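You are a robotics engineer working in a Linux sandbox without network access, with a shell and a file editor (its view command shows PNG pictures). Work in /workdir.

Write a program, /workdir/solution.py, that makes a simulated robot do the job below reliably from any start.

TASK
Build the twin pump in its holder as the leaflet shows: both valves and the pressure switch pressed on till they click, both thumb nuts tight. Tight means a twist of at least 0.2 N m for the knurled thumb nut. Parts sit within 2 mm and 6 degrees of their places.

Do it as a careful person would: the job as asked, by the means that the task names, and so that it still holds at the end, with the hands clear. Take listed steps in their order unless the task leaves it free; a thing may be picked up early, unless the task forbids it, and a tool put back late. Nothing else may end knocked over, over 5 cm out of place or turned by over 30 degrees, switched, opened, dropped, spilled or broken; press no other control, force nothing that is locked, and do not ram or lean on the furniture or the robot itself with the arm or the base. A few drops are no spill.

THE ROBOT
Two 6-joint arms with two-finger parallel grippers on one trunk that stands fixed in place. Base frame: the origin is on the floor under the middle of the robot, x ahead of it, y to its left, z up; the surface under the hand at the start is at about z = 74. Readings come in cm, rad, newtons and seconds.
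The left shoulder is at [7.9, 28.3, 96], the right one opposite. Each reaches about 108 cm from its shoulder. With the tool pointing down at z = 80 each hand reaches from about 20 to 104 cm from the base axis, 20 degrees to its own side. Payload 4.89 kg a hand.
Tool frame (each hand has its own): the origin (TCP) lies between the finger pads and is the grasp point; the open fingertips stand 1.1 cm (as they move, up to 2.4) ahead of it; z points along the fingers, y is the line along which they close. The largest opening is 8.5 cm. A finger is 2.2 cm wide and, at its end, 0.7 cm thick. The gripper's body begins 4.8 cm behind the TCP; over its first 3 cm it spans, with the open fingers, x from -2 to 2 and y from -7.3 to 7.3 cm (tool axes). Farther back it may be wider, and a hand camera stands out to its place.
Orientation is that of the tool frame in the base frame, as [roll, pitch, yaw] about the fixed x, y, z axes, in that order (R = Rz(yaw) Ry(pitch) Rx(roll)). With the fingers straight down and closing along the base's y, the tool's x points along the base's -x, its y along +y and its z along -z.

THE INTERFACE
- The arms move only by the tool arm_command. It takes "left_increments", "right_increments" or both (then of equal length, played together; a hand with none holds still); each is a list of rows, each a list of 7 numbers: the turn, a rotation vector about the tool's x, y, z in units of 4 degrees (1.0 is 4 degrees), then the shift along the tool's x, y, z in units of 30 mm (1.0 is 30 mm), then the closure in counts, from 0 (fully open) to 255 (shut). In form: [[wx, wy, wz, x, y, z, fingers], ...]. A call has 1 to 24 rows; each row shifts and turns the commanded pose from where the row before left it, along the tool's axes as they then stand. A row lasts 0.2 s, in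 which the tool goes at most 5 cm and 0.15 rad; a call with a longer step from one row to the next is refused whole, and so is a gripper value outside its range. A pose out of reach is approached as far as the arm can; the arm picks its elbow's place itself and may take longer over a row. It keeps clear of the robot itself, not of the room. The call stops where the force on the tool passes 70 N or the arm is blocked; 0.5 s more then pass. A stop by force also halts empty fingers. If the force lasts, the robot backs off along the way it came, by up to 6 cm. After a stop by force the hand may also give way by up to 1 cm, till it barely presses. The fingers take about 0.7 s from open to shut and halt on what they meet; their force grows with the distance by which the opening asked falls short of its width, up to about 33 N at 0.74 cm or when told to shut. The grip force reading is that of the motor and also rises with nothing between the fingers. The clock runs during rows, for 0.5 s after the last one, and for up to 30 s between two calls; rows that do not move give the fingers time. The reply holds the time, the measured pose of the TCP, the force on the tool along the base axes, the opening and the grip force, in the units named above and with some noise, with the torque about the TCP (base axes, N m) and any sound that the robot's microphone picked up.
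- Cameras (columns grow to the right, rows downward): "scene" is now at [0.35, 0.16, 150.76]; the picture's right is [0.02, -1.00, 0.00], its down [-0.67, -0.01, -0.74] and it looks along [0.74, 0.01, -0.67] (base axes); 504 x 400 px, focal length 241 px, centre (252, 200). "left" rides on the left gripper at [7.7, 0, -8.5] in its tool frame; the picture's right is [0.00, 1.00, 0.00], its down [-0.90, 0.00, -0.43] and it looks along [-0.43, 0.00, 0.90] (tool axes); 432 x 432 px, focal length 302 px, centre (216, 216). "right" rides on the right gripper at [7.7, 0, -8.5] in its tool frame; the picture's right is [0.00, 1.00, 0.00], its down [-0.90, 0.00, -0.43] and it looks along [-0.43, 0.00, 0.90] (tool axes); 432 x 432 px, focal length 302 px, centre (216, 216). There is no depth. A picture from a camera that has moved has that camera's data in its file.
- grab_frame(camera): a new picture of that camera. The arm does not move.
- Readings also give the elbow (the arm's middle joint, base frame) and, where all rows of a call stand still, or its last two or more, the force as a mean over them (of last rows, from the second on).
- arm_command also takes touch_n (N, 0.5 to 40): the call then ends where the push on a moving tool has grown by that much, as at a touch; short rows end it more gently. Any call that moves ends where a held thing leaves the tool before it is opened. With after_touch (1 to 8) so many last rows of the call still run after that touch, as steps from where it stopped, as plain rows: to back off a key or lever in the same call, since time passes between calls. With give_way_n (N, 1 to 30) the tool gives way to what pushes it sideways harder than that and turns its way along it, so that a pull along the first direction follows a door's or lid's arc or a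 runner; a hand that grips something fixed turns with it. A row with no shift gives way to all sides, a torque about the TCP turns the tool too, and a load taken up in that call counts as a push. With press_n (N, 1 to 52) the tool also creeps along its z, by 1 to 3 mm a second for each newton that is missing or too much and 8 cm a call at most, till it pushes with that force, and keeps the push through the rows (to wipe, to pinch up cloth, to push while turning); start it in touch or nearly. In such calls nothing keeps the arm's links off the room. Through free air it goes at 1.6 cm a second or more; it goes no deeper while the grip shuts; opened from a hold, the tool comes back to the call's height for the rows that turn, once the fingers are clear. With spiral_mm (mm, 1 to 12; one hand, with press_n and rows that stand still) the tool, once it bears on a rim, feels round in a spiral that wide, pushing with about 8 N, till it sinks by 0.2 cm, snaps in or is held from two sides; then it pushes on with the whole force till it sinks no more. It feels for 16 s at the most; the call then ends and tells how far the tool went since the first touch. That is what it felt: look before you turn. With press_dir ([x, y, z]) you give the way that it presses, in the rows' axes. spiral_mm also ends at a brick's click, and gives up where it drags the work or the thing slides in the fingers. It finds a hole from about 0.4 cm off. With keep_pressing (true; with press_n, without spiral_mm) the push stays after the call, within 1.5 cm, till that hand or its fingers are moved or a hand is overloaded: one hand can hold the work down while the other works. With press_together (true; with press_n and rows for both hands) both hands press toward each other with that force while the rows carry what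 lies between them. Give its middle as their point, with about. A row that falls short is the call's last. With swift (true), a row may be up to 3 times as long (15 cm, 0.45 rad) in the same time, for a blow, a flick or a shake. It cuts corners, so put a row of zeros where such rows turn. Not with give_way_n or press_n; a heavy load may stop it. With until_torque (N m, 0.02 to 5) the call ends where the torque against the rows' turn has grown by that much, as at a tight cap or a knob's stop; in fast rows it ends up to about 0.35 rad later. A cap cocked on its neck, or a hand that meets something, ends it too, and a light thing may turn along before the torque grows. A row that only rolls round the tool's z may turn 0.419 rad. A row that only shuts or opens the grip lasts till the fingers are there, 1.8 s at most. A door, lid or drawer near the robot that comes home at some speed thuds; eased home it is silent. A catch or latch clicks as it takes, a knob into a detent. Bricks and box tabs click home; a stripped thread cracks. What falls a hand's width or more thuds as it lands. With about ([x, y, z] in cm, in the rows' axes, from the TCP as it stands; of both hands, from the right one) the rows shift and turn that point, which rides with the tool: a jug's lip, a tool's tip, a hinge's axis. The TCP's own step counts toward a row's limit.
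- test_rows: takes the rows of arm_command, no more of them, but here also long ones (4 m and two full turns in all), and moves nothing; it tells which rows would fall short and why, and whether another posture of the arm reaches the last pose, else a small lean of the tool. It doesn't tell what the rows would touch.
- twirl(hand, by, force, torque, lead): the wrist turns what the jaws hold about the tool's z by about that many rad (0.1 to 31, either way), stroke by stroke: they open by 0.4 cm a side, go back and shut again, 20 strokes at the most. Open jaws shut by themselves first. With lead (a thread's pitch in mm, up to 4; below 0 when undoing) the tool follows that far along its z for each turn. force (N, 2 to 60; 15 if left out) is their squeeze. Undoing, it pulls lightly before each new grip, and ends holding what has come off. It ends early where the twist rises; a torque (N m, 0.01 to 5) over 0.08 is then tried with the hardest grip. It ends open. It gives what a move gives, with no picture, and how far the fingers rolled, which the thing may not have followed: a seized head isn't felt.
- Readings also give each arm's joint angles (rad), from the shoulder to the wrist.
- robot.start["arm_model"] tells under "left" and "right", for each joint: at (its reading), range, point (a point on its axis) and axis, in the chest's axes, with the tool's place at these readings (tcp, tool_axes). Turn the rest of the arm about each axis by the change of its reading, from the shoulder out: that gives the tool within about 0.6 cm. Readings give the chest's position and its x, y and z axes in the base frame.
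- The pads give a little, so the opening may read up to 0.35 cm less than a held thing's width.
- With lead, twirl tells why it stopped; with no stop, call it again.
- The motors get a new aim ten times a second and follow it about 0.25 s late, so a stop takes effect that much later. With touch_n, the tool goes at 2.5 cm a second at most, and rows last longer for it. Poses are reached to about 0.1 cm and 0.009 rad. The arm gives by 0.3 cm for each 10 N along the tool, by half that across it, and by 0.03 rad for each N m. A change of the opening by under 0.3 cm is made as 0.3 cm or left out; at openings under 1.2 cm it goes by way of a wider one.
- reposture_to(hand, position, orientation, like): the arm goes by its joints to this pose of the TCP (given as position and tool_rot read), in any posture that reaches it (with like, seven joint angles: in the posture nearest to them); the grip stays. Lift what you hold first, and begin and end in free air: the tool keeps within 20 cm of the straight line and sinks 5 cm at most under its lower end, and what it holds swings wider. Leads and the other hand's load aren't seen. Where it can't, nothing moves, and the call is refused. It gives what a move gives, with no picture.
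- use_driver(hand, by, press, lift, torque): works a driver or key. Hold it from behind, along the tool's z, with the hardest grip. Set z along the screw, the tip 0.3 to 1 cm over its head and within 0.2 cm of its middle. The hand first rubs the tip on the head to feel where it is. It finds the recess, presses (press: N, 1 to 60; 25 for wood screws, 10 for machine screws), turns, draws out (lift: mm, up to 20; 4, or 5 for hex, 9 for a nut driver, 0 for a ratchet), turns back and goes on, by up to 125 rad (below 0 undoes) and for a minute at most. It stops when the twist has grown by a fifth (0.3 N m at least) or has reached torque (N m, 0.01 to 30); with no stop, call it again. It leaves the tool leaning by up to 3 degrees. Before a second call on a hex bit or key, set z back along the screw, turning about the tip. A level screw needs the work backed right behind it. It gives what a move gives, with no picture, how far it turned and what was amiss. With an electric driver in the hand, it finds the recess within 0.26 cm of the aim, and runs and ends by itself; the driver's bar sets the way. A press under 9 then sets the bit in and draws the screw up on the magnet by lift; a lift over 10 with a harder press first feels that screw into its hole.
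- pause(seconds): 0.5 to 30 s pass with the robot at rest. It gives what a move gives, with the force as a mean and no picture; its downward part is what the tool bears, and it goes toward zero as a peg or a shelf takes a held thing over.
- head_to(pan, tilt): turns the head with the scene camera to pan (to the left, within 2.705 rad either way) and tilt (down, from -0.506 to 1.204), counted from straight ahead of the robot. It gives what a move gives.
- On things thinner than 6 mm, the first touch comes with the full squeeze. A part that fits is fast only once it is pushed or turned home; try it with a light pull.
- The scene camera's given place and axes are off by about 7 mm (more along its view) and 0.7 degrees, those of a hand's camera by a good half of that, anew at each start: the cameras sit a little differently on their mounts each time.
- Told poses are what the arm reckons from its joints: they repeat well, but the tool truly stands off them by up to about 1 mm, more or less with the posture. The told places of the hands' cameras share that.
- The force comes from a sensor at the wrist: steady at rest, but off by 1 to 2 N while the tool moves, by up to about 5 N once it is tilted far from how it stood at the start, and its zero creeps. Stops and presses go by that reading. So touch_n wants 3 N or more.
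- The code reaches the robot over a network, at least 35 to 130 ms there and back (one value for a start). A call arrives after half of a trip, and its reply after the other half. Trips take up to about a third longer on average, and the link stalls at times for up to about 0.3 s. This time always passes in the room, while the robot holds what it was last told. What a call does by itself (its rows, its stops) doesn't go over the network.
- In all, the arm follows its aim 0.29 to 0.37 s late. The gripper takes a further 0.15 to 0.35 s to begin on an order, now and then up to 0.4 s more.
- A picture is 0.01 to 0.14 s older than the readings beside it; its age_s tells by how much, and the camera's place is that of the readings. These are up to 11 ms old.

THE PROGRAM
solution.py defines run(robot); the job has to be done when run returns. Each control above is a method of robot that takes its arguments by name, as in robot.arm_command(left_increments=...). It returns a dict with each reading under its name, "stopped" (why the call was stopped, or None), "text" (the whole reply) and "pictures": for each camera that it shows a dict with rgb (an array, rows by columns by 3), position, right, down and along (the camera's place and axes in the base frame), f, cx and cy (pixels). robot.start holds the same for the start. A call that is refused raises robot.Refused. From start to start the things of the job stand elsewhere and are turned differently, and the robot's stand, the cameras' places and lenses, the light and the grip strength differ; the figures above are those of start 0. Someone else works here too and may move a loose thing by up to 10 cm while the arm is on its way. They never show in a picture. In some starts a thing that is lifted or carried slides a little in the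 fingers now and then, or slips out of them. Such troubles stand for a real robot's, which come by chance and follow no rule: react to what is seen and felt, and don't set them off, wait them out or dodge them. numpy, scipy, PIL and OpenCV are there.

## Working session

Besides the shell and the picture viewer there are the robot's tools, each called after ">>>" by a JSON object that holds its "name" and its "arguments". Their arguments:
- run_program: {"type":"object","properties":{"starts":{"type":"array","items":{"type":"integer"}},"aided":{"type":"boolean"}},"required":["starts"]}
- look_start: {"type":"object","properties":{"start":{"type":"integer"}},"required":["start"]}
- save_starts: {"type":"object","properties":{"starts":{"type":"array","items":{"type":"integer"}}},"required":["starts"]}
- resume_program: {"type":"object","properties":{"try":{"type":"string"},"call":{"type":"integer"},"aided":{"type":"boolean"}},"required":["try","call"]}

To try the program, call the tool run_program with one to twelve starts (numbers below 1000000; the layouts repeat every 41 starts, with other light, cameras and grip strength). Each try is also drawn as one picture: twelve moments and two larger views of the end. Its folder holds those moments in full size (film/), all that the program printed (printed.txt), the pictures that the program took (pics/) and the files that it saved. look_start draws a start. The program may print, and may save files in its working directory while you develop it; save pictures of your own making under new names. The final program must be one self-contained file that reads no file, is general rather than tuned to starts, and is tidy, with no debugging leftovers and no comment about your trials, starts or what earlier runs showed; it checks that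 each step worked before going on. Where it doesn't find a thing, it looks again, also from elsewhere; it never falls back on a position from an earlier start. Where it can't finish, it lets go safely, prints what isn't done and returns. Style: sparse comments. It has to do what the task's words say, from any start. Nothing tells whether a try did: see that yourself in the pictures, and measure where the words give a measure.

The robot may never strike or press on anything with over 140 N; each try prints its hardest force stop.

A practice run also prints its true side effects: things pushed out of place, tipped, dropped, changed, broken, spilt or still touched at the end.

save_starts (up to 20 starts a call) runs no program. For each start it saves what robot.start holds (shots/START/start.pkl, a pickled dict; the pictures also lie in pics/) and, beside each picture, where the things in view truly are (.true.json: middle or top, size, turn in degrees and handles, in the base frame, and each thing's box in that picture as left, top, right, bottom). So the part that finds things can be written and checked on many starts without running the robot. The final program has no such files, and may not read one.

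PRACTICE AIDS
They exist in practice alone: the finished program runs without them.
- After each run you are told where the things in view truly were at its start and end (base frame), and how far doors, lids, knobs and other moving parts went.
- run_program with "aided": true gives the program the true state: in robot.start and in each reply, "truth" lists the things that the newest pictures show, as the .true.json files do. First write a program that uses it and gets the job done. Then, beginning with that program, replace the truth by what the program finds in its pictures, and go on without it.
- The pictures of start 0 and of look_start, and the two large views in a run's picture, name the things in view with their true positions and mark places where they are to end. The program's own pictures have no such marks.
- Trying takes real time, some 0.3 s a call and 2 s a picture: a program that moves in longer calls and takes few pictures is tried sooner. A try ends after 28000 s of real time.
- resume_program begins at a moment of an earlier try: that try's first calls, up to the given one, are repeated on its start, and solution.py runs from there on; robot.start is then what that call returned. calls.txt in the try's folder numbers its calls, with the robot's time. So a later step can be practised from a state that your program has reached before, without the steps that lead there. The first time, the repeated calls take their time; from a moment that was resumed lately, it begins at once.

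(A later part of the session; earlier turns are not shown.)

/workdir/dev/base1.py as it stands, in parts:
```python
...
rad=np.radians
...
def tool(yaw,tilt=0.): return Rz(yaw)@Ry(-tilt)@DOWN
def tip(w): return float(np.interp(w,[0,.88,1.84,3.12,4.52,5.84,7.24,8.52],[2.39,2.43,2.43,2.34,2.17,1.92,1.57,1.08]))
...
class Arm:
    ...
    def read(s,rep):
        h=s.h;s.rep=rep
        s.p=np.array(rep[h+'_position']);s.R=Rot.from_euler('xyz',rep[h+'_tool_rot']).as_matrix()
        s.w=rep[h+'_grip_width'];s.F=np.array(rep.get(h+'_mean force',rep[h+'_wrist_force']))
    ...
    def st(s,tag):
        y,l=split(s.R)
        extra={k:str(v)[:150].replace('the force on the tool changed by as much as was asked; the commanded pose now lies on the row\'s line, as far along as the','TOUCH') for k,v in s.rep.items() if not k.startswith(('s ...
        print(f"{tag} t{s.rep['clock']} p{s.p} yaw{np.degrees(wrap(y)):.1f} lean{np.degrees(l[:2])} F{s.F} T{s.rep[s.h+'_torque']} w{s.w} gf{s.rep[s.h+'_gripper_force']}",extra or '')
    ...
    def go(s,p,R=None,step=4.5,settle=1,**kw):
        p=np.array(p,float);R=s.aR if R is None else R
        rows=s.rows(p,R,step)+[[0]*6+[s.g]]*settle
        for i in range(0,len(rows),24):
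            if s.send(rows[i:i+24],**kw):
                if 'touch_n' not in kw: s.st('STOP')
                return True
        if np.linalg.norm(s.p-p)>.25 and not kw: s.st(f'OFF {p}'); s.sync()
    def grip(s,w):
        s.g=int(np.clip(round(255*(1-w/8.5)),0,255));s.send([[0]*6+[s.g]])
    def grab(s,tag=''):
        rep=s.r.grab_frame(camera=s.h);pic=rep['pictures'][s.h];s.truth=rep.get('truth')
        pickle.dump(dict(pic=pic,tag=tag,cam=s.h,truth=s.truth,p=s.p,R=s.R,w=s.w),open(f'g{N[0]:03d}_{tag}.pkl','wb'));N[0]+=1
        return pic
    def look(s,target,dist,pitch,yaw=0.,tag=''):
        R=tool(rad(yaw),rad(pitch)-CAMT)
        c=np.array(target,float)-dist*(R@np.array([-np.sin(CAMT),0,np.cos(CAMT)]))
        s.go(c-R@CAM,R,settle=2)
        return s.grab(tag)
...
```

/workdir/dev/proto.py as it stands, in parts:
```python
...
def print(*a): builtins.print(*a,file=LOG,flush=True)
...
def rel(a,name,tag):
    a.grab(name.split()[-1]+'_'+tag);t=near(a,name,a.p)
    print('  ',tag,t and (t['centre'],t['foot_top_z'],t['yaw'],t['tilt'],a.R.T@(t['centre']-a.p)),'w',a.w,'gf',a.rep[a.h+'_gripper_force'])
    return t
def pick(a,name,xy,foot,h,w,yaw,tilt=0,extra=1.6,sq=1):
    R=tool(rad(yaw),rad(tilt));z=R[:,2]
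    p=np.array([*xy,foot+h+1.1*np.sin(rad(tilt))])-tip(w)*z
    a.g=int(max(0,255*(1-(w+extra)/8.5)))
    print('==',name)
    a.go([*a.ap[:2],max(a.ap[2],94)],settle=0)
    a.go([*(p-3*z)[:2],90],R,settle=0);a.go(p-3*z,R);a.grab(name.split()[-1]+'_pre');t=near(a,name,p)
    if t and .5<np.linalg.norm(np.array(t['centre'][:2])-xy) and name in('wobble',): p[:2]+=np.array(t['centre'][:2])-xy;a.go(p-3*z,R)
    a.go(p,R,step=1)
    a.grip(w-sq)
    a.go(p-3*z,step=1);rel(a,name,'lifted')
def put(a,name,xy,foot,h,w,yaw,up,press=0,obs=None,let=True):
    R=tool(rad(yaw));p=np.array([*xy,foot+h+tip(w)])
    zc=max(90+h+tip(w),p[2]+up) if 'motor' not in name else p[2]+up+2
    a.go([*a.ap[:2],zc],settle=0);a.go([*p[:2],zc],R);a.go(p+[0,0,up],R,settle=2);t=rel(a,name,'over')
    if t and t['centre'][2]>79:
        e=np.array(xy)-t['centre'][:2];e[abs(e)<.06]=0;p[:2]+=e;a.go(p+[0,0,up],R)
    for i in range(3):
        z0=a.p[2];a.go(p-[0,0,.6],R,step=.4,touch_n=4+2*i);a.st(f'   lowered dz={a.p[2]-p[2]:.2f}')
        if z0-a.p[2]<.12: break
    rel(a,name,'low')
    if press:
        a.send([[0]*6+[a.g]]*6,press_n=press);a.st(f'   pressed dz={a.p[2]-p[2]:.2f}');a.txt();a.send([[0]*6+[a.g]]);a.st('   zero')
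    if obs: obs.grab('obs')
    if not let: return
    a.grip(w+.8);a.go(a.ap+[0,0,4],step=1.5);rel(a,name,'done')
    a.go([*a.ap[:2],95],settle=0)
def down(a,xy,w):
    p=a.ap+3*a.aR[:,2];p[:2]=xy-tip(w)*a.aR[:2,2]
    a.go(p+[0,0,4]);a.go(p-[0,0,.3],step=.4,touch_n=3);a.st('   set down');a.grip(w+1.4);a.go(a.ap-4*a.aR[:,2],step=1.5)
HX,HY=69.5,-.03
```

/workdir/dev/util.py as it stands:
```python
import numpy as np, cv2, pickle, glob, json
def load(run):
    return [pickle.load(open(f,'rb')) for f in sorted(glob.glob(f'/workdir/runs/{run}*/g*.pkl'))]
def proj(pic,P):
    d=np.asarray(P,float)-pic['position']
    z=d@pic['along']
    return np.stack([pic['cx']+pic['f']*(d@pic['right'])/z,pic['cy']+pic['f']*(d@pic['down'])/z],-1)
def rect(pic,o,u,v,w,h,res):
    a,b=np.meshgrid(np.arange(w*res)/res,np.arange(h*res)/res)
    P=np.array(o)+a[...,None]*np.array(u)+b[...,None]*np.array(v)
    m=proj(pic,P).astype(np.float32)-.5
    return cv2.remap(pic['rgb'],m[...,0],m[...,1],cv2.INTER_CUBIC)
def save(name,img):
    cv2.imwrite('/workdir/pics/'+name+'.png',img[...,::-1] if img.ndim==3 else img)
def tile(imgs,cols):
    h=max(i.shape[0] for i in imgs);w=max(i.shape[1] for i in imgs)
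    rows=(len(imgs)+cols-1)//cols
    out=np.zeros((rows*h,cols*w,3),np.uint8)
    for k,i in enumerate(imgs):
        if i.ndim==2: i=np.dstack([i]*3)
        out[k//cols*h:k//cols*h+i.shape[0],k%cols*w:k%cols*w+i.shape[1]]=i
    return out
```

```bash
cd /workdir
cd dev; python3 -c "
from util import *
L=load('012')
print([(i,d['tag']) for i,d in enumerate(L)])
save('t',tile([L[i]['pic']['rgb'][::-1,::-1] for i in (0,1,8,10,14,23,len(L)-4,len(L)-1)],4))
"; head -8 ../runs/012*/calls.txt
```

```text
[(0, 'gasket_pre'), (1, 'gasket_lifted'), (2, 'gasket_over'), (3, 'gasket_low'), (4, 'obs'), (5, 'gasket_done'), (6, 'head_pre'), (7, 'head_lifted'), (8, 'head_over'), (9, 'head_low'), (10, 'obs'), (11, 'head_done'), (12, 'nut_pre'), (13, 'nut_lifted'), (14, 'nut_over'), (15, 'nut_low'), (16, 'nut_tw'), (17, 'obs'), (18, 'nut_tw'), (19, 'obs'), (20, 'nut_tw'), (21, 'obs'), (22, 'nut_tw'), (23, 'obs'), (24, 'nut_pre'), (25, 'nut_lifted'), (26, 'nut_over'), (27, 'nut_low'), (28, 'nut_tw'), (29, 'obs'), (30, 'switch_pre'), (31, 'switch_lifted'), (32, 'switch_over'), (33, 'switch_low'), (34, 'obs'), (35, 'switch_done')]
1 1.4 s arm_command
2 4.2 s arm_command
3 5.7 s arm_command
4 5.8 s grab_frame
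5 7.5 s arm_command
6 9.0 s arm_command
7 10.6 s arm_command
8 10.8 s grab_frame
```

View /workdir/pics/t.png

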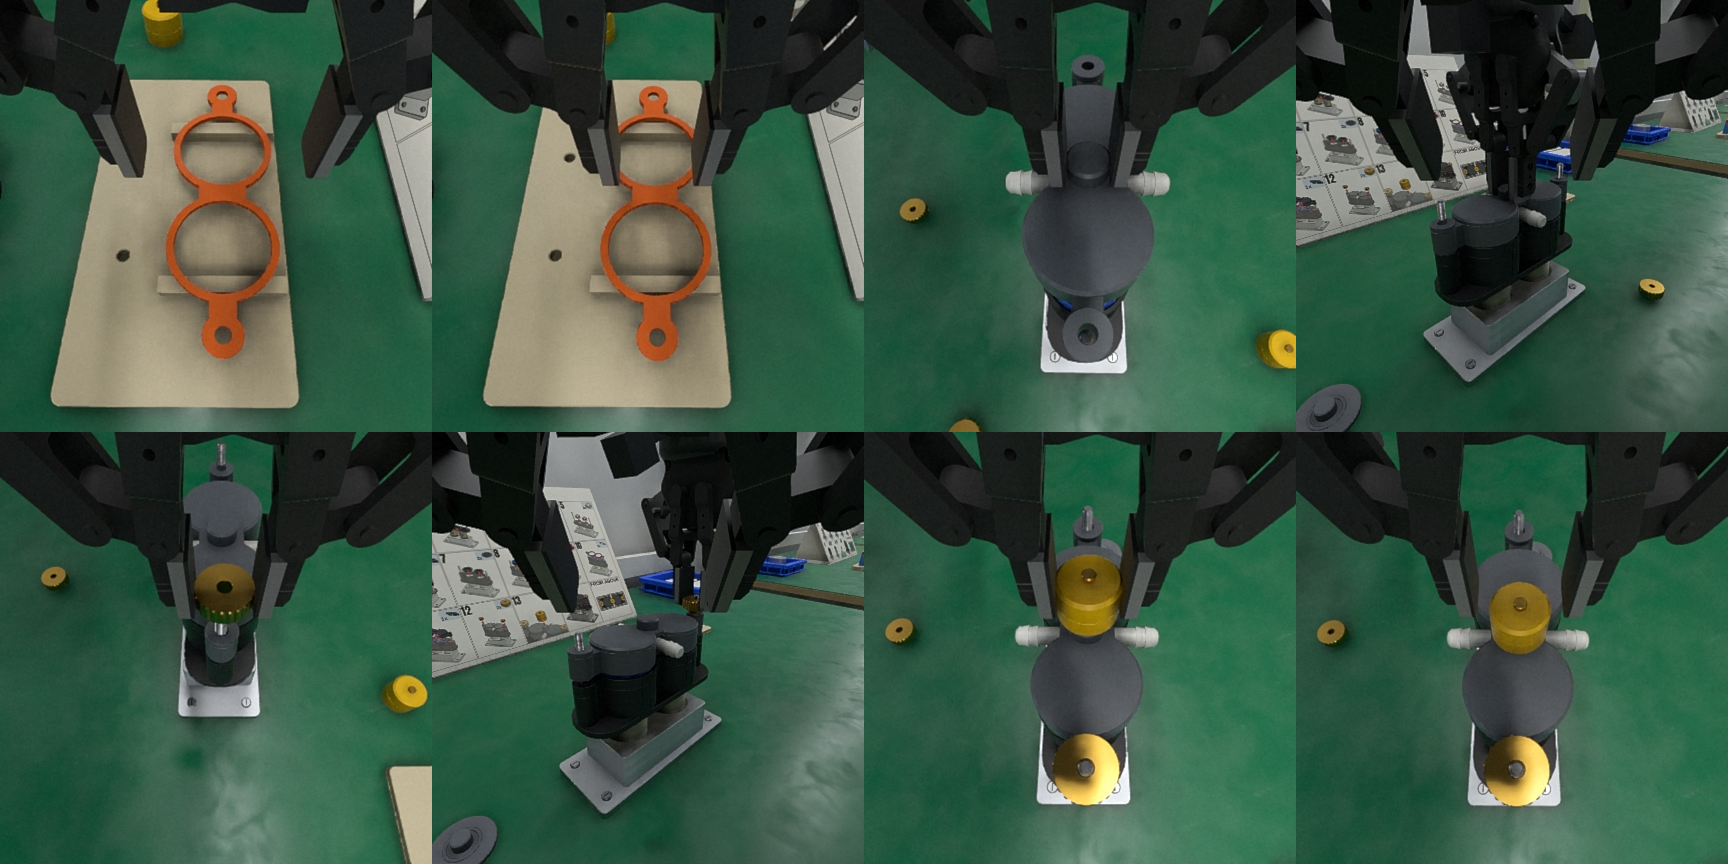

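```bash
cd /workdir; cat dev/base1.py dev/proto.py > solution.py; cat >> solution.py <<'E'
def run(robot):
    L,R=Arm(robot,'left'),Arm(robot,'right')
    a=R
    a.g=50
    a.go([90.44,-21.96,85],tool(rad(90.5)))
    for xy,ws in (([90.44,-21.96],(4.4,3.9,3.4,2.9,2.4,1.9,1.2)),([90.46,-24.76],(5.2,4.8,4.4,3.8))):
        a.go([*xy,81]);a.go([*xy,75.35+tip(ws[0])],step=1)
        for w in ws:
            a.grip(w);a.st(f'ask {w}');rel(a,'gasket','g')
        a.go(a.ap+[0,0,2],step=1);rel(a,'gasket','up')
        a.go(a.ap-[0,0,2],step=1);a.grip(7);rel(a,'gasket','open');a.go([*xy,81])
E
```

```text
(no output)
```

>>> {"name": "run_program", "arguments": {"starts": [0], "aided": true}}

```text
start 0: the program ran to its end; ended at 41 s after 39 calls; force stops 0; side effects: none; picture: runs/013_start0/film.png
truly, at the start (base frame, cm): twin motor unit middle [93.2, 33.9, 80.9], turned -173.0 degrees; brass drive hub middle [73.5, 25.4, 74.8], turned -81.0 degrees; hub bearing middle [74.3, 10.2, 74.4], turned 100.0 degrees; wobble plate middle [59.3, 20.2, 74.8], turned 126.0 degrees; twin pump diaphragm middle [74.2, 39.3, 74.6], turned -157.0 degrees; valve plate middle [90.1, 7.4, 74.7], turned -162.0 degrees; brass drive hub middle [68.0, 18.5, 74.8], turned -138.0 degrees; hub bearing middle [68.8, 28.0, 74.4], turned -109.0 degrees; wobble plate middle [52.3, 23.3, 74.8], turned -160.0 degrees; twin pump diaphragm middle [90.4, 21.5, 74.6], turned -5.0 degrees; valve plate middle [52.9, -0.9, 74.7], turned -179.0 degrees; drive housing middle [58.8, -25.3, 75.8], turned -66.0 degrees; head gasket middle [90.4, -21.9, 75.9], turned -90.0 degrees; twin pump head middle [74.6, -24.3, 75.6], turned -95.0 degrees; umbrella valve middle [95.5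, -9.4, 74.8], turned -90.0 degrees; knurled thumb nut middle [51.9, 6.3, 74.7], turned -133.0 degrees
truly, at the end (base frame, cm): twin motor unit middle [93.2, 33.9, 80.9], turned -173.0 degrees; brass drive hub middle [73.5, 25.4, 74.8], turned -81.0 degrees; hub bearing middle [74.3, 10.2, 74.4], turned 100.0 degrees; wobble plate middle [59.3, 20.2, 74.8], turned 126.0 degrees; twin pump diaphragm middle [74.2, 39.3, 74.6], turned -157.0 degrees; valve plate middle [90.1, 7.4, 74.7], turned -162.0 degrees; brass drive hub middle [68.0, 18.5, 74.8], turned -138.0 degrees; hub bearing middle [68.8, 28.0, 74.4], turned -109.0 degrees; wobble plate middle [52.3, 23.3, 74.8], turned -160.0 degrees; twin pump diaphragm middle [90.4, 21.5, 74.6], turned -5.0 degrees; valve plate middle [52.9, -0.9, 74.7], turned -179.0 degrees; drive housing middle [58.8, -25.3, 75.8], turned -66.0 degrees; head gasket middle [90.5, -21.9, 75.9], turned -89.0 degrees; twin pump head middle [74.6, -24.3, 75.6], turned -95.0 degrees; umbrella valve middle [95.5, -9.4, 74.8], turned -90.0 degrees; knurled thumb nut middle [51.9, 6.3, 74.7], turned -133.0 degrees
```

```bash
cd /workdir; dev/lg 013 700; cd dev; python3 -c "
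from util import *
L=load('013')
save('t',tile([L[i]['pic']['rgb'][::-1,::-1] for i in (0,2,4,6,7,9,12,13)],4))
"
```

```text
ask 4.4 t8.1 p[ 90.46 -21.89  77.5 ] yaw90.3  F[-0.84 -0.16 -0.56] T[0.03, -0.08, 0.01] w4.44 gf0.1 
   g ([90.4, -21.9, 75.9], [75.7, 76.1], -90.0, 0, ([0.01, 0.06, 1.6 ])) w 4.44 gf 0.1
ask 3.9 t9.6 p[ 90.46 -21.89  77.51] yaw90.3  F[-0.89 -0.16 -0.46] T[0.02, -0.11, 0.01] w3.96 gf0.8 
   g ([90.5, -21.9, 75.9], [75.7, 76.1], -90.0, 0, ([ 0.01, -0.04,  1.61])) w 3.96 gf 0.8
ask 3.4 t11.8 p[ 90.46 -21.9   77.53] yaw90.3  F[-0.88 -0.04 -0.02] T[0.01, -0.13, 0.0] w3.4 gf0.9 
   g ([90.5, -21.9, 75.9], [75.7, 76.1], -90.0, 0, ([ 0.  , -0.04,  1.63])) w 3.4 gf 0.9
ask 2.9 t13.4 p[ 90.45 -21.89  77.55] yaw90.3  F[-0.8   0.1  -0.08] T[0.0, -0.07, 0.0] w2.84 gf1.7 
   g ([90.5, -21.9, 75.9], [75.7, 76.1], -90.0, 0, ([ 0.01, -0.05,  1.65])) w 2.84 gf 1.7
ask 2.4 t15.0 p[ 90.46 -21.89  77.56] yaw90.3  F[-0.63  0.11 -0.39] T[0.0, -0.12, -0.02] w2.36 gf3.9 
   g ([90.5, -21.9, 75.9], [75.7, 76.1], -90.0, 0, ([ 0.01, -0.04,  1.66])) w 2.36 gf 3.9
ask 1.9 t17.3 p[ 90.46 -21.88  77.56] yaw90.2  F[-0.59  0.05  0.8 ] T[0.0, -0.1, -0.07] w2.2 gf8.7 
   g ([90.5, -21.9, 75.9], [75.7, 76.1], -89.0, 0, ([ 0.02, -0.04,  1.66])) w 2.2 gf 8.7
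ask 1.2 t18.9 p[ 90.45 -21.89  77.55] yaw90.6  F[-0.45  0.07  0.4 ] T[0.0, -0.08, -0.02] w1.92 gf25.3 
   g ([90.5, -21.9, 75.9], [75.7, 76.1], -90.0, 0, ([ 0.01, -0.05,  1.65])) w 1.92 gf 25.3
   up ([90.5, -21.9, 77.8], [77.6, 78.1], -89.0, 0, ([ 0.01, -0.08,  1.68])) w 1.92 gf 26.1
   open ([90.5, -21.9, 75.9], [75.7, 76.1], -89.0, 0, ([ 0.01, -0.04,  1.65])) w 7.0 gf 0.2
ask 5.2 t30.0 p[ 90.51 -24.67  77.4 ] yaw90.5  F[-0.99 -0.26  0.23] T[0.05, -0.11, 0.01] w5.24 gf0.5 
   g ([90.5, -21.9, 75.9], [75.7, 76.1], -89.0, 0, ([-2.77, -0.01,  1.51])) w 5.24 gf 0.5
ask 4.8 t31.3 p[ 90.5  -24.67  77.41] yaw90.5  F[-0.99 -0.21  0.22] T[-0.01, -0.13, 0.01] w4.76 gf0.9 
   g ([90.5, -21.9, 75.9], [75.7, 76.1], -89.0, 0, ([-2.77, -0.02,  1.52])) w 4.76 gf 0.9
ask 4.4 t32.9 p[ 90.5  -24.67  77.41] yaw90.5  F[-0.98 -0.19  0.22] T[0.02, -0.13, 0.01] w4.36 gf0.8 
   g ([90.5, -21.9, 75.9], [75.7, 76.1], -89.0, 0, ([-2.77, -0.02,  1.52])) w 4.36 gf 0.8
ask 3.8 t35.2 p[ 90.5  -24.67  77.41] yaw90.5  F[-0.89 -0.22  0.19] T[0.02, -0.11, 0.02] w3.8 gf1.3 
   g ([90.5, -21.9, 75.9], [75.7, 76.1], -89.0, 0, ([-2.77, -0.02,  1.52])) w 3.8 gf 1.3
   up ([90.5, -21.9, 77.9], [77.7, 78.1], -89.0, 0, ([-2.78, -0.03,  1.51])) w 3.8 gf 0.8
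   open ([90.5, -21.9, 75.9], [75.7, 76.1], -89.0, 0, ([-2.78, -0.03,  1.5 ])) w 7.0 gf 0.0
```

View /workdir/pics/t.png

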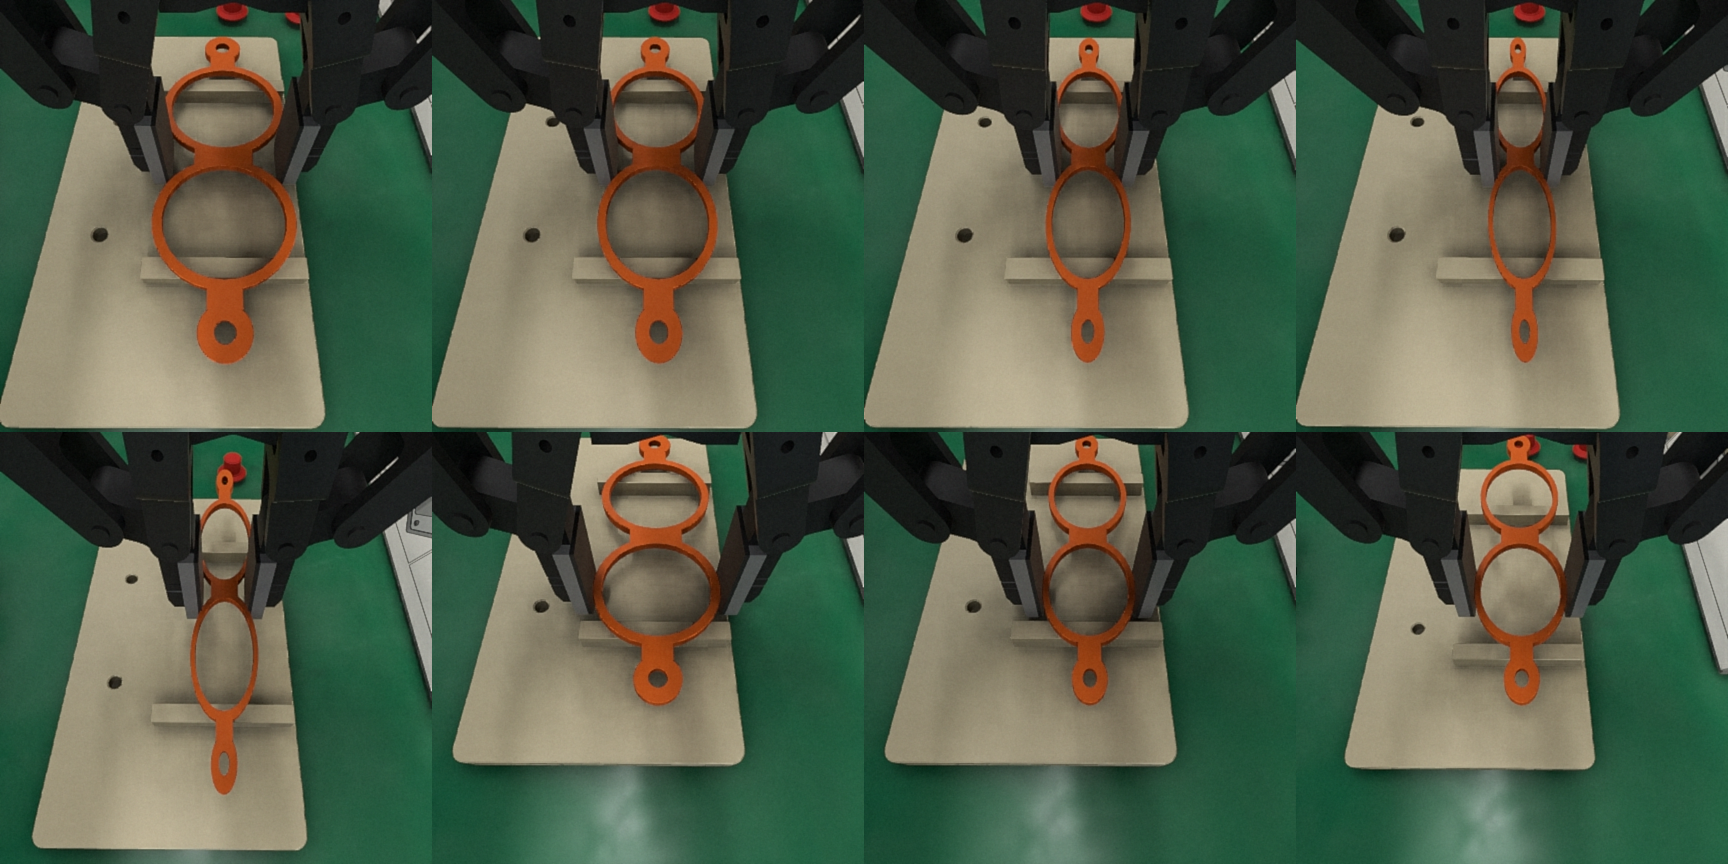

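```bash
cd /workdir
python3 - <<'E'
s=open('dev/proto.py').read()
s=s.replace("a.go([*a.ap[:2],zc],settle=0);a.go([*p[:2],zc],R);","a.go([*a.ap[:2],min(zc,86)],settle=0);a.go([*(a.ap[:2]*.8+p[:2]*.2),zc]);a.go([*p[:2],zc],R);")
s=s.replace("a.go([*(p-3*z)[:2],90],R,settle=0)","a.go([*(p-3*z)[:2]-[1,0],90 if 'motor' not in name else 94],R)")
open('dev/proto.py','w').write(s)
E
cat dev/base1.py dev/proto.py > solution.py; cat >> solution.py <<'E'
def run(robot):
    L,R=Arm(robot,'left'),Arm(robot,'right')
    R.go([45,-45,100],tool(0))
    pick(L,'motor',[93.17,33.88],74,5.3,5.2,6.5)
    put(L,'motor',[HX,HY],74.8,5.3,5.2,-90.2,4.2)
    for xy,s in (([73.5,25.4],1),([68,18.5],-1)):
        pick(L,'drive hub',xy,74,.2,2,-45)
        put(L,'drive hub',[HX,HY+2.8*s],81.2,.2,2,-90,2)
    for xy,s in (([74.3,10.2],1),([68.8,28],-1)):
        pick(L,'bearing',xy,74,.15,2.6,-90)
        put(L,'bearing',[HX,HY+2.8*s],82.1,.15,2.6,-90,1.4)
    for xy,s in (([59.3,20.2],1),([52.3,23.3],-1)):
        pick(L,'wobble',xy,74,.3,3.6,-20)
        put(L,'wobble',[HX,HY+2.8*s],82.2,.3,3.6,-90,1.4)
    L.go([45,45,100],tool(0))
    pick(R,'housing',[58.82,-25.37],74,1.8,4.2,114.3,extra=2.4)
    put(R,'housing',[HX,HY],81.12,1.8,4.2,90.1,8)
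    R.go([45,-45,100],tool(0))
    for xy,s in (([74.2,39.3],1),([90.4,21.5],-1)):
        pick(L,'diaphragm',xy,74,.55,1.4,-20)
        put(L,'diaphragm',[HX,HY+2.8*s],83.8,.55,1.4,-90,1.4)
    for xy,s in (([90.1,7.4],1),([52.9,-.9],-1)):
        pick(L,'valve plate',xy,74,.65,4.6,0 if s>0 else -90)
        put(L,'valve plate',[HX,HY+2.8*s],84.2,.65,4.6,-90,1.4)
    L.go([45,45,100],tool(0))
    pick(R,'umbrella',[91.08,-9.13],74,.8,1.2,0)
    put(R,'umbrella',[HX,HY+2.8],85.2,.8,1.2,90,1.2,press=30)
    pick(R,'umbrella',[95.5,-9.4],74,.7,1.2,20,tilt=12)
    down(R,np.array([81,-12]),1.2)
    pick(R,'umbrella',[81,-12],74,.8,1.2,0)
    put(R,'umbrella',[HX,HY-2.8],85.2,.8,1.2,90,1.2,press=30)
    L.look([69.5,0,85],38,72,-60,'obs')
    pick(R,'gasket',[90.44,-21.96],75.7,-.15,1.45,0.5,extra=1.4)
    put(R,'gasket',[HX,HY],85.75,-.15,1.45,0.1,3.5,obs=L)
    L.grab('obs')
E
```

```text
(no output)
```

>>> {"name": "run_program", "arguments": {"starts": [0], "aided": true}}

```text
start 0: the program ran to its end; ended at 463 s after 339 calls; force stops 0; side effects: none; picture: runs/014_start0/film.png
truly, at the start (base frame, cm): twin motor unit middle [93.2, 33.9, 80.9], turned -173.0 degrees; brass drive hub middle [73.5, 25.4, 74.8], turned -81.0 degrees; hub bearing middle [74.3, 10.2, 74.4], turned 100.0 degrees; wobble plate middle [59.3, 20.2, 74.8], turned 126.0 degrees; twin pump diaphragm middle [74.2, 39.3, 74.6], turned -157.0 degrees; valve plate middle [90.1, 7.4, 74.7], turned -162.0 degrees; brass drive hub middle [68.0, 18.5, 74.8], turned -138.0 degrees; hub bearing middle [68.8, 28.0, 74.4], turned -109.0 degrees; wobble plate middle [52.3, 23.3, 74.8], turned -160.0 degrees; twin pump diaphragm middle [90.4, 21.5, 74.6], turned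 -5.0 degrees; valve plate middle [52.9, -0.9, 74.7], turned -179.0 degrees; drive housing middle [58.8, -25.3, 75.8], turned -66.0 degrees; head gasket middle [90.4, -21.9, 75.9], turned -90.0 degrees; twin pump head middle [74.6, -24.3, 75.6], turned -95.0 degrees; umbrella valve middle [95.5, -9.4, 74.8], turned -90.0 degrees; knurled thumb nut middle [51.9, 6.3, 74.7], turned -133.0 degrees
truly, at the end (base frame, cm): twin motor unit middle [69.5, 0.0, 81.7], turned 90.0 degrees; valve plate middle [69.5, 2.9, 84.9], turned 109.0 degrees; brass drive hub middle [68.8, 19.0, 74.8], turned -139.0 degrees; valve plate middle [69.6, -2.9, 84.9], turned -180.0 degrees; drive housing middle [69.5, 0.0, 82.9], turned -90.0 degrees; head gasket middle [69.5, 0.0, 84.9], turned -90.0 degrees; twin pump head middle [74.6, -24.3, 75.6], turned -95.0 degrees; umbrella valve middle [69.6, -2.9, 86.0], turned -2.0 degrees; knurled thumb nut middle [51.9, 6.3, 74.7], turned -133.0 degrees; umbrella valve middle [69.5, 2.9, 86.0], turned -60.0 degrees; knurled thumb nut middle [60.6, -12.9, 74.7], turned 52.0 degrees; pressure switch middle [85.9, -6.5, 75.3], turned 54.0 degrees; seal board middle [88.4, -21.9, 74.9], turned -90.0 degrees; leaflet middle [110.3, -6.0, 87.3], turned -91.0 degrees
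```

```bash
cd /workdir; dev/lg 014 400 | awk '/== umbrella/{f=1} f||/==|done|STOP|OFF|heard/'; tail -1 runs/014*/calls.txt; cd dev; python3 -c "
from util import *
L=load('014')
save('t',tile([L[i]['pic']['rgb'][::-1,::-1] for i in range(-8,0)],4))
"
```

```text
== motor
   done ([69.5, 0.0, 81.7], [74.8, 88.7], 90.0, 0, ([0.11, 0.02, 4.48])) w 6.04 gf 0.1
== drive hub
   done ([69.5, 2.8, 82.1], [81.2, 82.9], -125.0, 0, ([-0.07,  0.05,  5.79])) w 2.88 gf 0.1
== drive hub
STOP t70.9 p[68.02 18.5  86.02] yaw-45.0  F[ 0.  -0.5 -0.2] T[0.08, 0.01, -0.01] w0.96 gf0.1 {'stopped': 'stopped in row 2 (left hand): the held thing left the tool; the commanded pose is now the measured one'}
   done None w 2.84 gf 0.0
== bearing
   done ([69.5, 2.8, 82.5], [82.1, 82.9], 100.0, 0, ([0.01, 0.07, 6.1 ])) w 3.48 gf 0.1
== bearing
STOP t125.0 p[68.83 27.97 85.98] yaw-90.2  F[ 0.3 -0.3 -0.1] T[0.04, 0.03, -0.03] w1.56 gf0.1 {'stopped': 'stopped in row 2 (left hand): the held thing left the tool; the commanded pose is now the measured one'}
   done None w 3.36 gf 0.1
== wobble
   done ([69.5, 2.8, 83.0], [82.2, 83.7], 56.0, 0, ([-0.  , -0.  ,  5.77])) w 4.48 gf 0.0
== wobble
   done ([69.5, -2.8, 82.6], [81.9, 83.4], 129.0, 0, ([0.05, 0.04, 5.81])) w 4.48 gf 0.0
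== housing
   done ([69.5, 0.0, 82.9], [81.1, 84.7], -90.0, 0, ([-0.01,  0.02,  6.14])) w 5.04 gf 0.1
== diaphragm
   done ([69.5, 2.8, 84.4], [83.8, 85.0], 129.0, 0, ([-0.04,  0.03,  6.35])) w 2.2 gf 0.0
== diaphragm
   done ([69.5, -2.8, 84.4], [83.8, 85.0], -74.0, 0, ([0.1 , 0.03, 6.28])) w 2.24 gf 0.0
== valve plate
   done ([69.5, 2.8, 84.9], [84.2, 85.6], 108.0, 0, ([ 0.02, -0.02,  6.03])) w 5.44 gf 0.1
== valve plate
   done ([69.5, -2.8, 84.9], [84.2, 85.6], -179.0, 0, ([-0.03,  0.03,  5.98])) w 5.48 gf 0.1
== umbrella
OFF [90.08 -9.13 90.  ] t352.1 p[89.86 -8.88 89.73] yaw0.4  F[-0.8 -0.4  0.6] T[0.07, -0.11, -0.01] w2.84 gf0.0 
   lifted ([91.0, -9.1, 77.8], [76.9, 78.6], -151.0, 4, ([0.14, 0.02, 2.46])) w 1.16 gf 24.4
   over ([69.5, 2.7, 87.1], [86.3, 87.9], -61.0, 3, ([0.12, 0.05, 2.49])) w 1.2 gf 25.5
   lowered dz=0.17 t369.8 p[69.53  2.89 88.6 ] yaw89.6  F[-1.1  0.   1.5] T[0.02, -0.2, -0.01] w1.2 gf26.2 {TOUCH 5}
   lowered dz=0.15 t371.1 p[69.5   2.88 88.58] yaw90.1  F[-1.5  0.3  1.3] T[0.04, -0.12, 0.01] w1.2 gf26.2 {TOUCH 3}
   low ([69.5, 2.8, 86.1], [85.3, 86.9], -60.0, 1, ([0.08, 0.02, 2.48])) w 1.2 gf 26.2
   pressed dz=-0.19 t373.3 p[69.52  2.94 88.24] yaw90.1  F[-4.99 -0.7  20.71] T[-0.03, 0.03, -0.01] w1.2 gf26.1 {'heard': 'snap'}
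   TXT ['heard: snap']
   zero t374.3 p[69.53  2.94 88.23] yaw90.1  F[-6.1  -0.46 27.09] T[0.0, 0.02, -0.01] w1.2 gf26.2 
OFF [69.52  2.94 92.24] t378.2 p[69.56  2.85 90.85] yaw90.1  F[-0.8 -0.5 -0.1] T[0.08, -0.11, -0.02] w1.96 gf0.0 
   done ([69.6, 2.8, 86.0], [85.2, 86.7], -60.0, 0, ([0.05, 0.01, 4.85])) w 1.96 gf 0.0
== umbrella
   lifted ([94.9, -9.6, 77.7], [76.9, 78.5], -90.0, 2, ([-0.04,  0.03,  2.51])) w 1.16 gf 28.2
   set down t396.1 p[ 80.49 -12.14  77.25] yaw20.2  F[-1.2 -0.1  0.7] T[0.06, -0.2, 0.01] w1.16 gf28.6 {TOUCH 12}
== umbrella
   lifted ([81.0, -12.0, 77.8], [77.0, 78.6], -90.0, 4, ([-0.01,  0.04,  2.45])) w 1.16 gf 26.4
   over ([69.5, -2.9, 87.2], [86.4, 88.0], -1.0, 4, ([0.06, 0.02, 2.45])) w 1.2 gf 26.7
   lowered dz=0.14 t420.3 p[69.51 -2.76 88.57] yaw89.7  F[-1.6 -0.4  1.1] T[0.09, -0.2, 0.02] w1.2 gf26.6 {TOUCH 6}
   lowered dz=0.13 t421.5 p[69.5  -2.75 88.56] yaw89.7  F[-2.3 -0.7  2. ] T[0.08, -0.18, 0.02] w1.2 gf26.5 {TOUCH 3}
   low ([69.5, -2.8, 86.1], [85.3, 86.9], -1.0, 2, ([0.05, 0.  , 2.46])) w 1.2 gf 26.5
   pressed dz=-0.21 t423.7 p[69.56 -2.74 88.22] yaw89.7  F[-5.06 -2.8  21.17] T[0.02, 0.1, 0.02] w1.2 gf26.5 {'heard': 'snap'}
   TXT ['heard: snap']
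   zero t424.8 p[69.56 -2.73 88.21] yaw89.7  F[-6.46 -3.76 28.74] T[0.08, 0.05, 0.01] w1.2 gf26.9 
OFF [69.56 -2.74 92.22] t428.7 p[69.54 -2.74 90.72] yaw89.7  F[-0.4 -0.3  0.7] T[0.07, -0.06, 0.0] w2.08 gf0.0 
   done ([69.6, -2.8, 86.0], [85.2, 86.7], -1.0, 0, ([ 0.07, -0.03,  4.72])) w 2.08 gf 0.0
== gasket
   lifted ([90.4, -22.0, 79.0], [78.7, 79.2], -89.0, 0, ([-0.04, -0.07,  2.  ])) w 1.4 gf 32.4
   over ([69.5, 0.0, 89.5], [89.3, 89.7], -90.0, 0, ([0.02, 0.02, 2.06])) w 1.4 gf 31.7
   lowered dz=-0.06 t455.9 p[69.55  0.01 87.97] yaw0.0  F[-1.1 -0.8  1.7] T[0.12, -0.17, 0.02] w1.4 gf32.0 {TOUCH 12}
   lowered dz=-0.06 t457.2 p[69.54  0.01 87.97] yaw0.0  F[-0.9 -0.7  1. ] T[0.11, -0.15, 0.01] w1.4 gf32.4 {TOUCH 3}
   low ([69.5, 0.0, 86.0], [85.7, 86.2], -90.0, 0, ([ 0.04, -0.01,  1.97])) w 1.4 gf 32.4
   done ([69.5, 0.0, 84.9], [84.7, 85.1], -90.0, 0, ([0.03, 0.  , 7.05])) w 2.24 gf 0.0
339 462.7 s grab_frame
```

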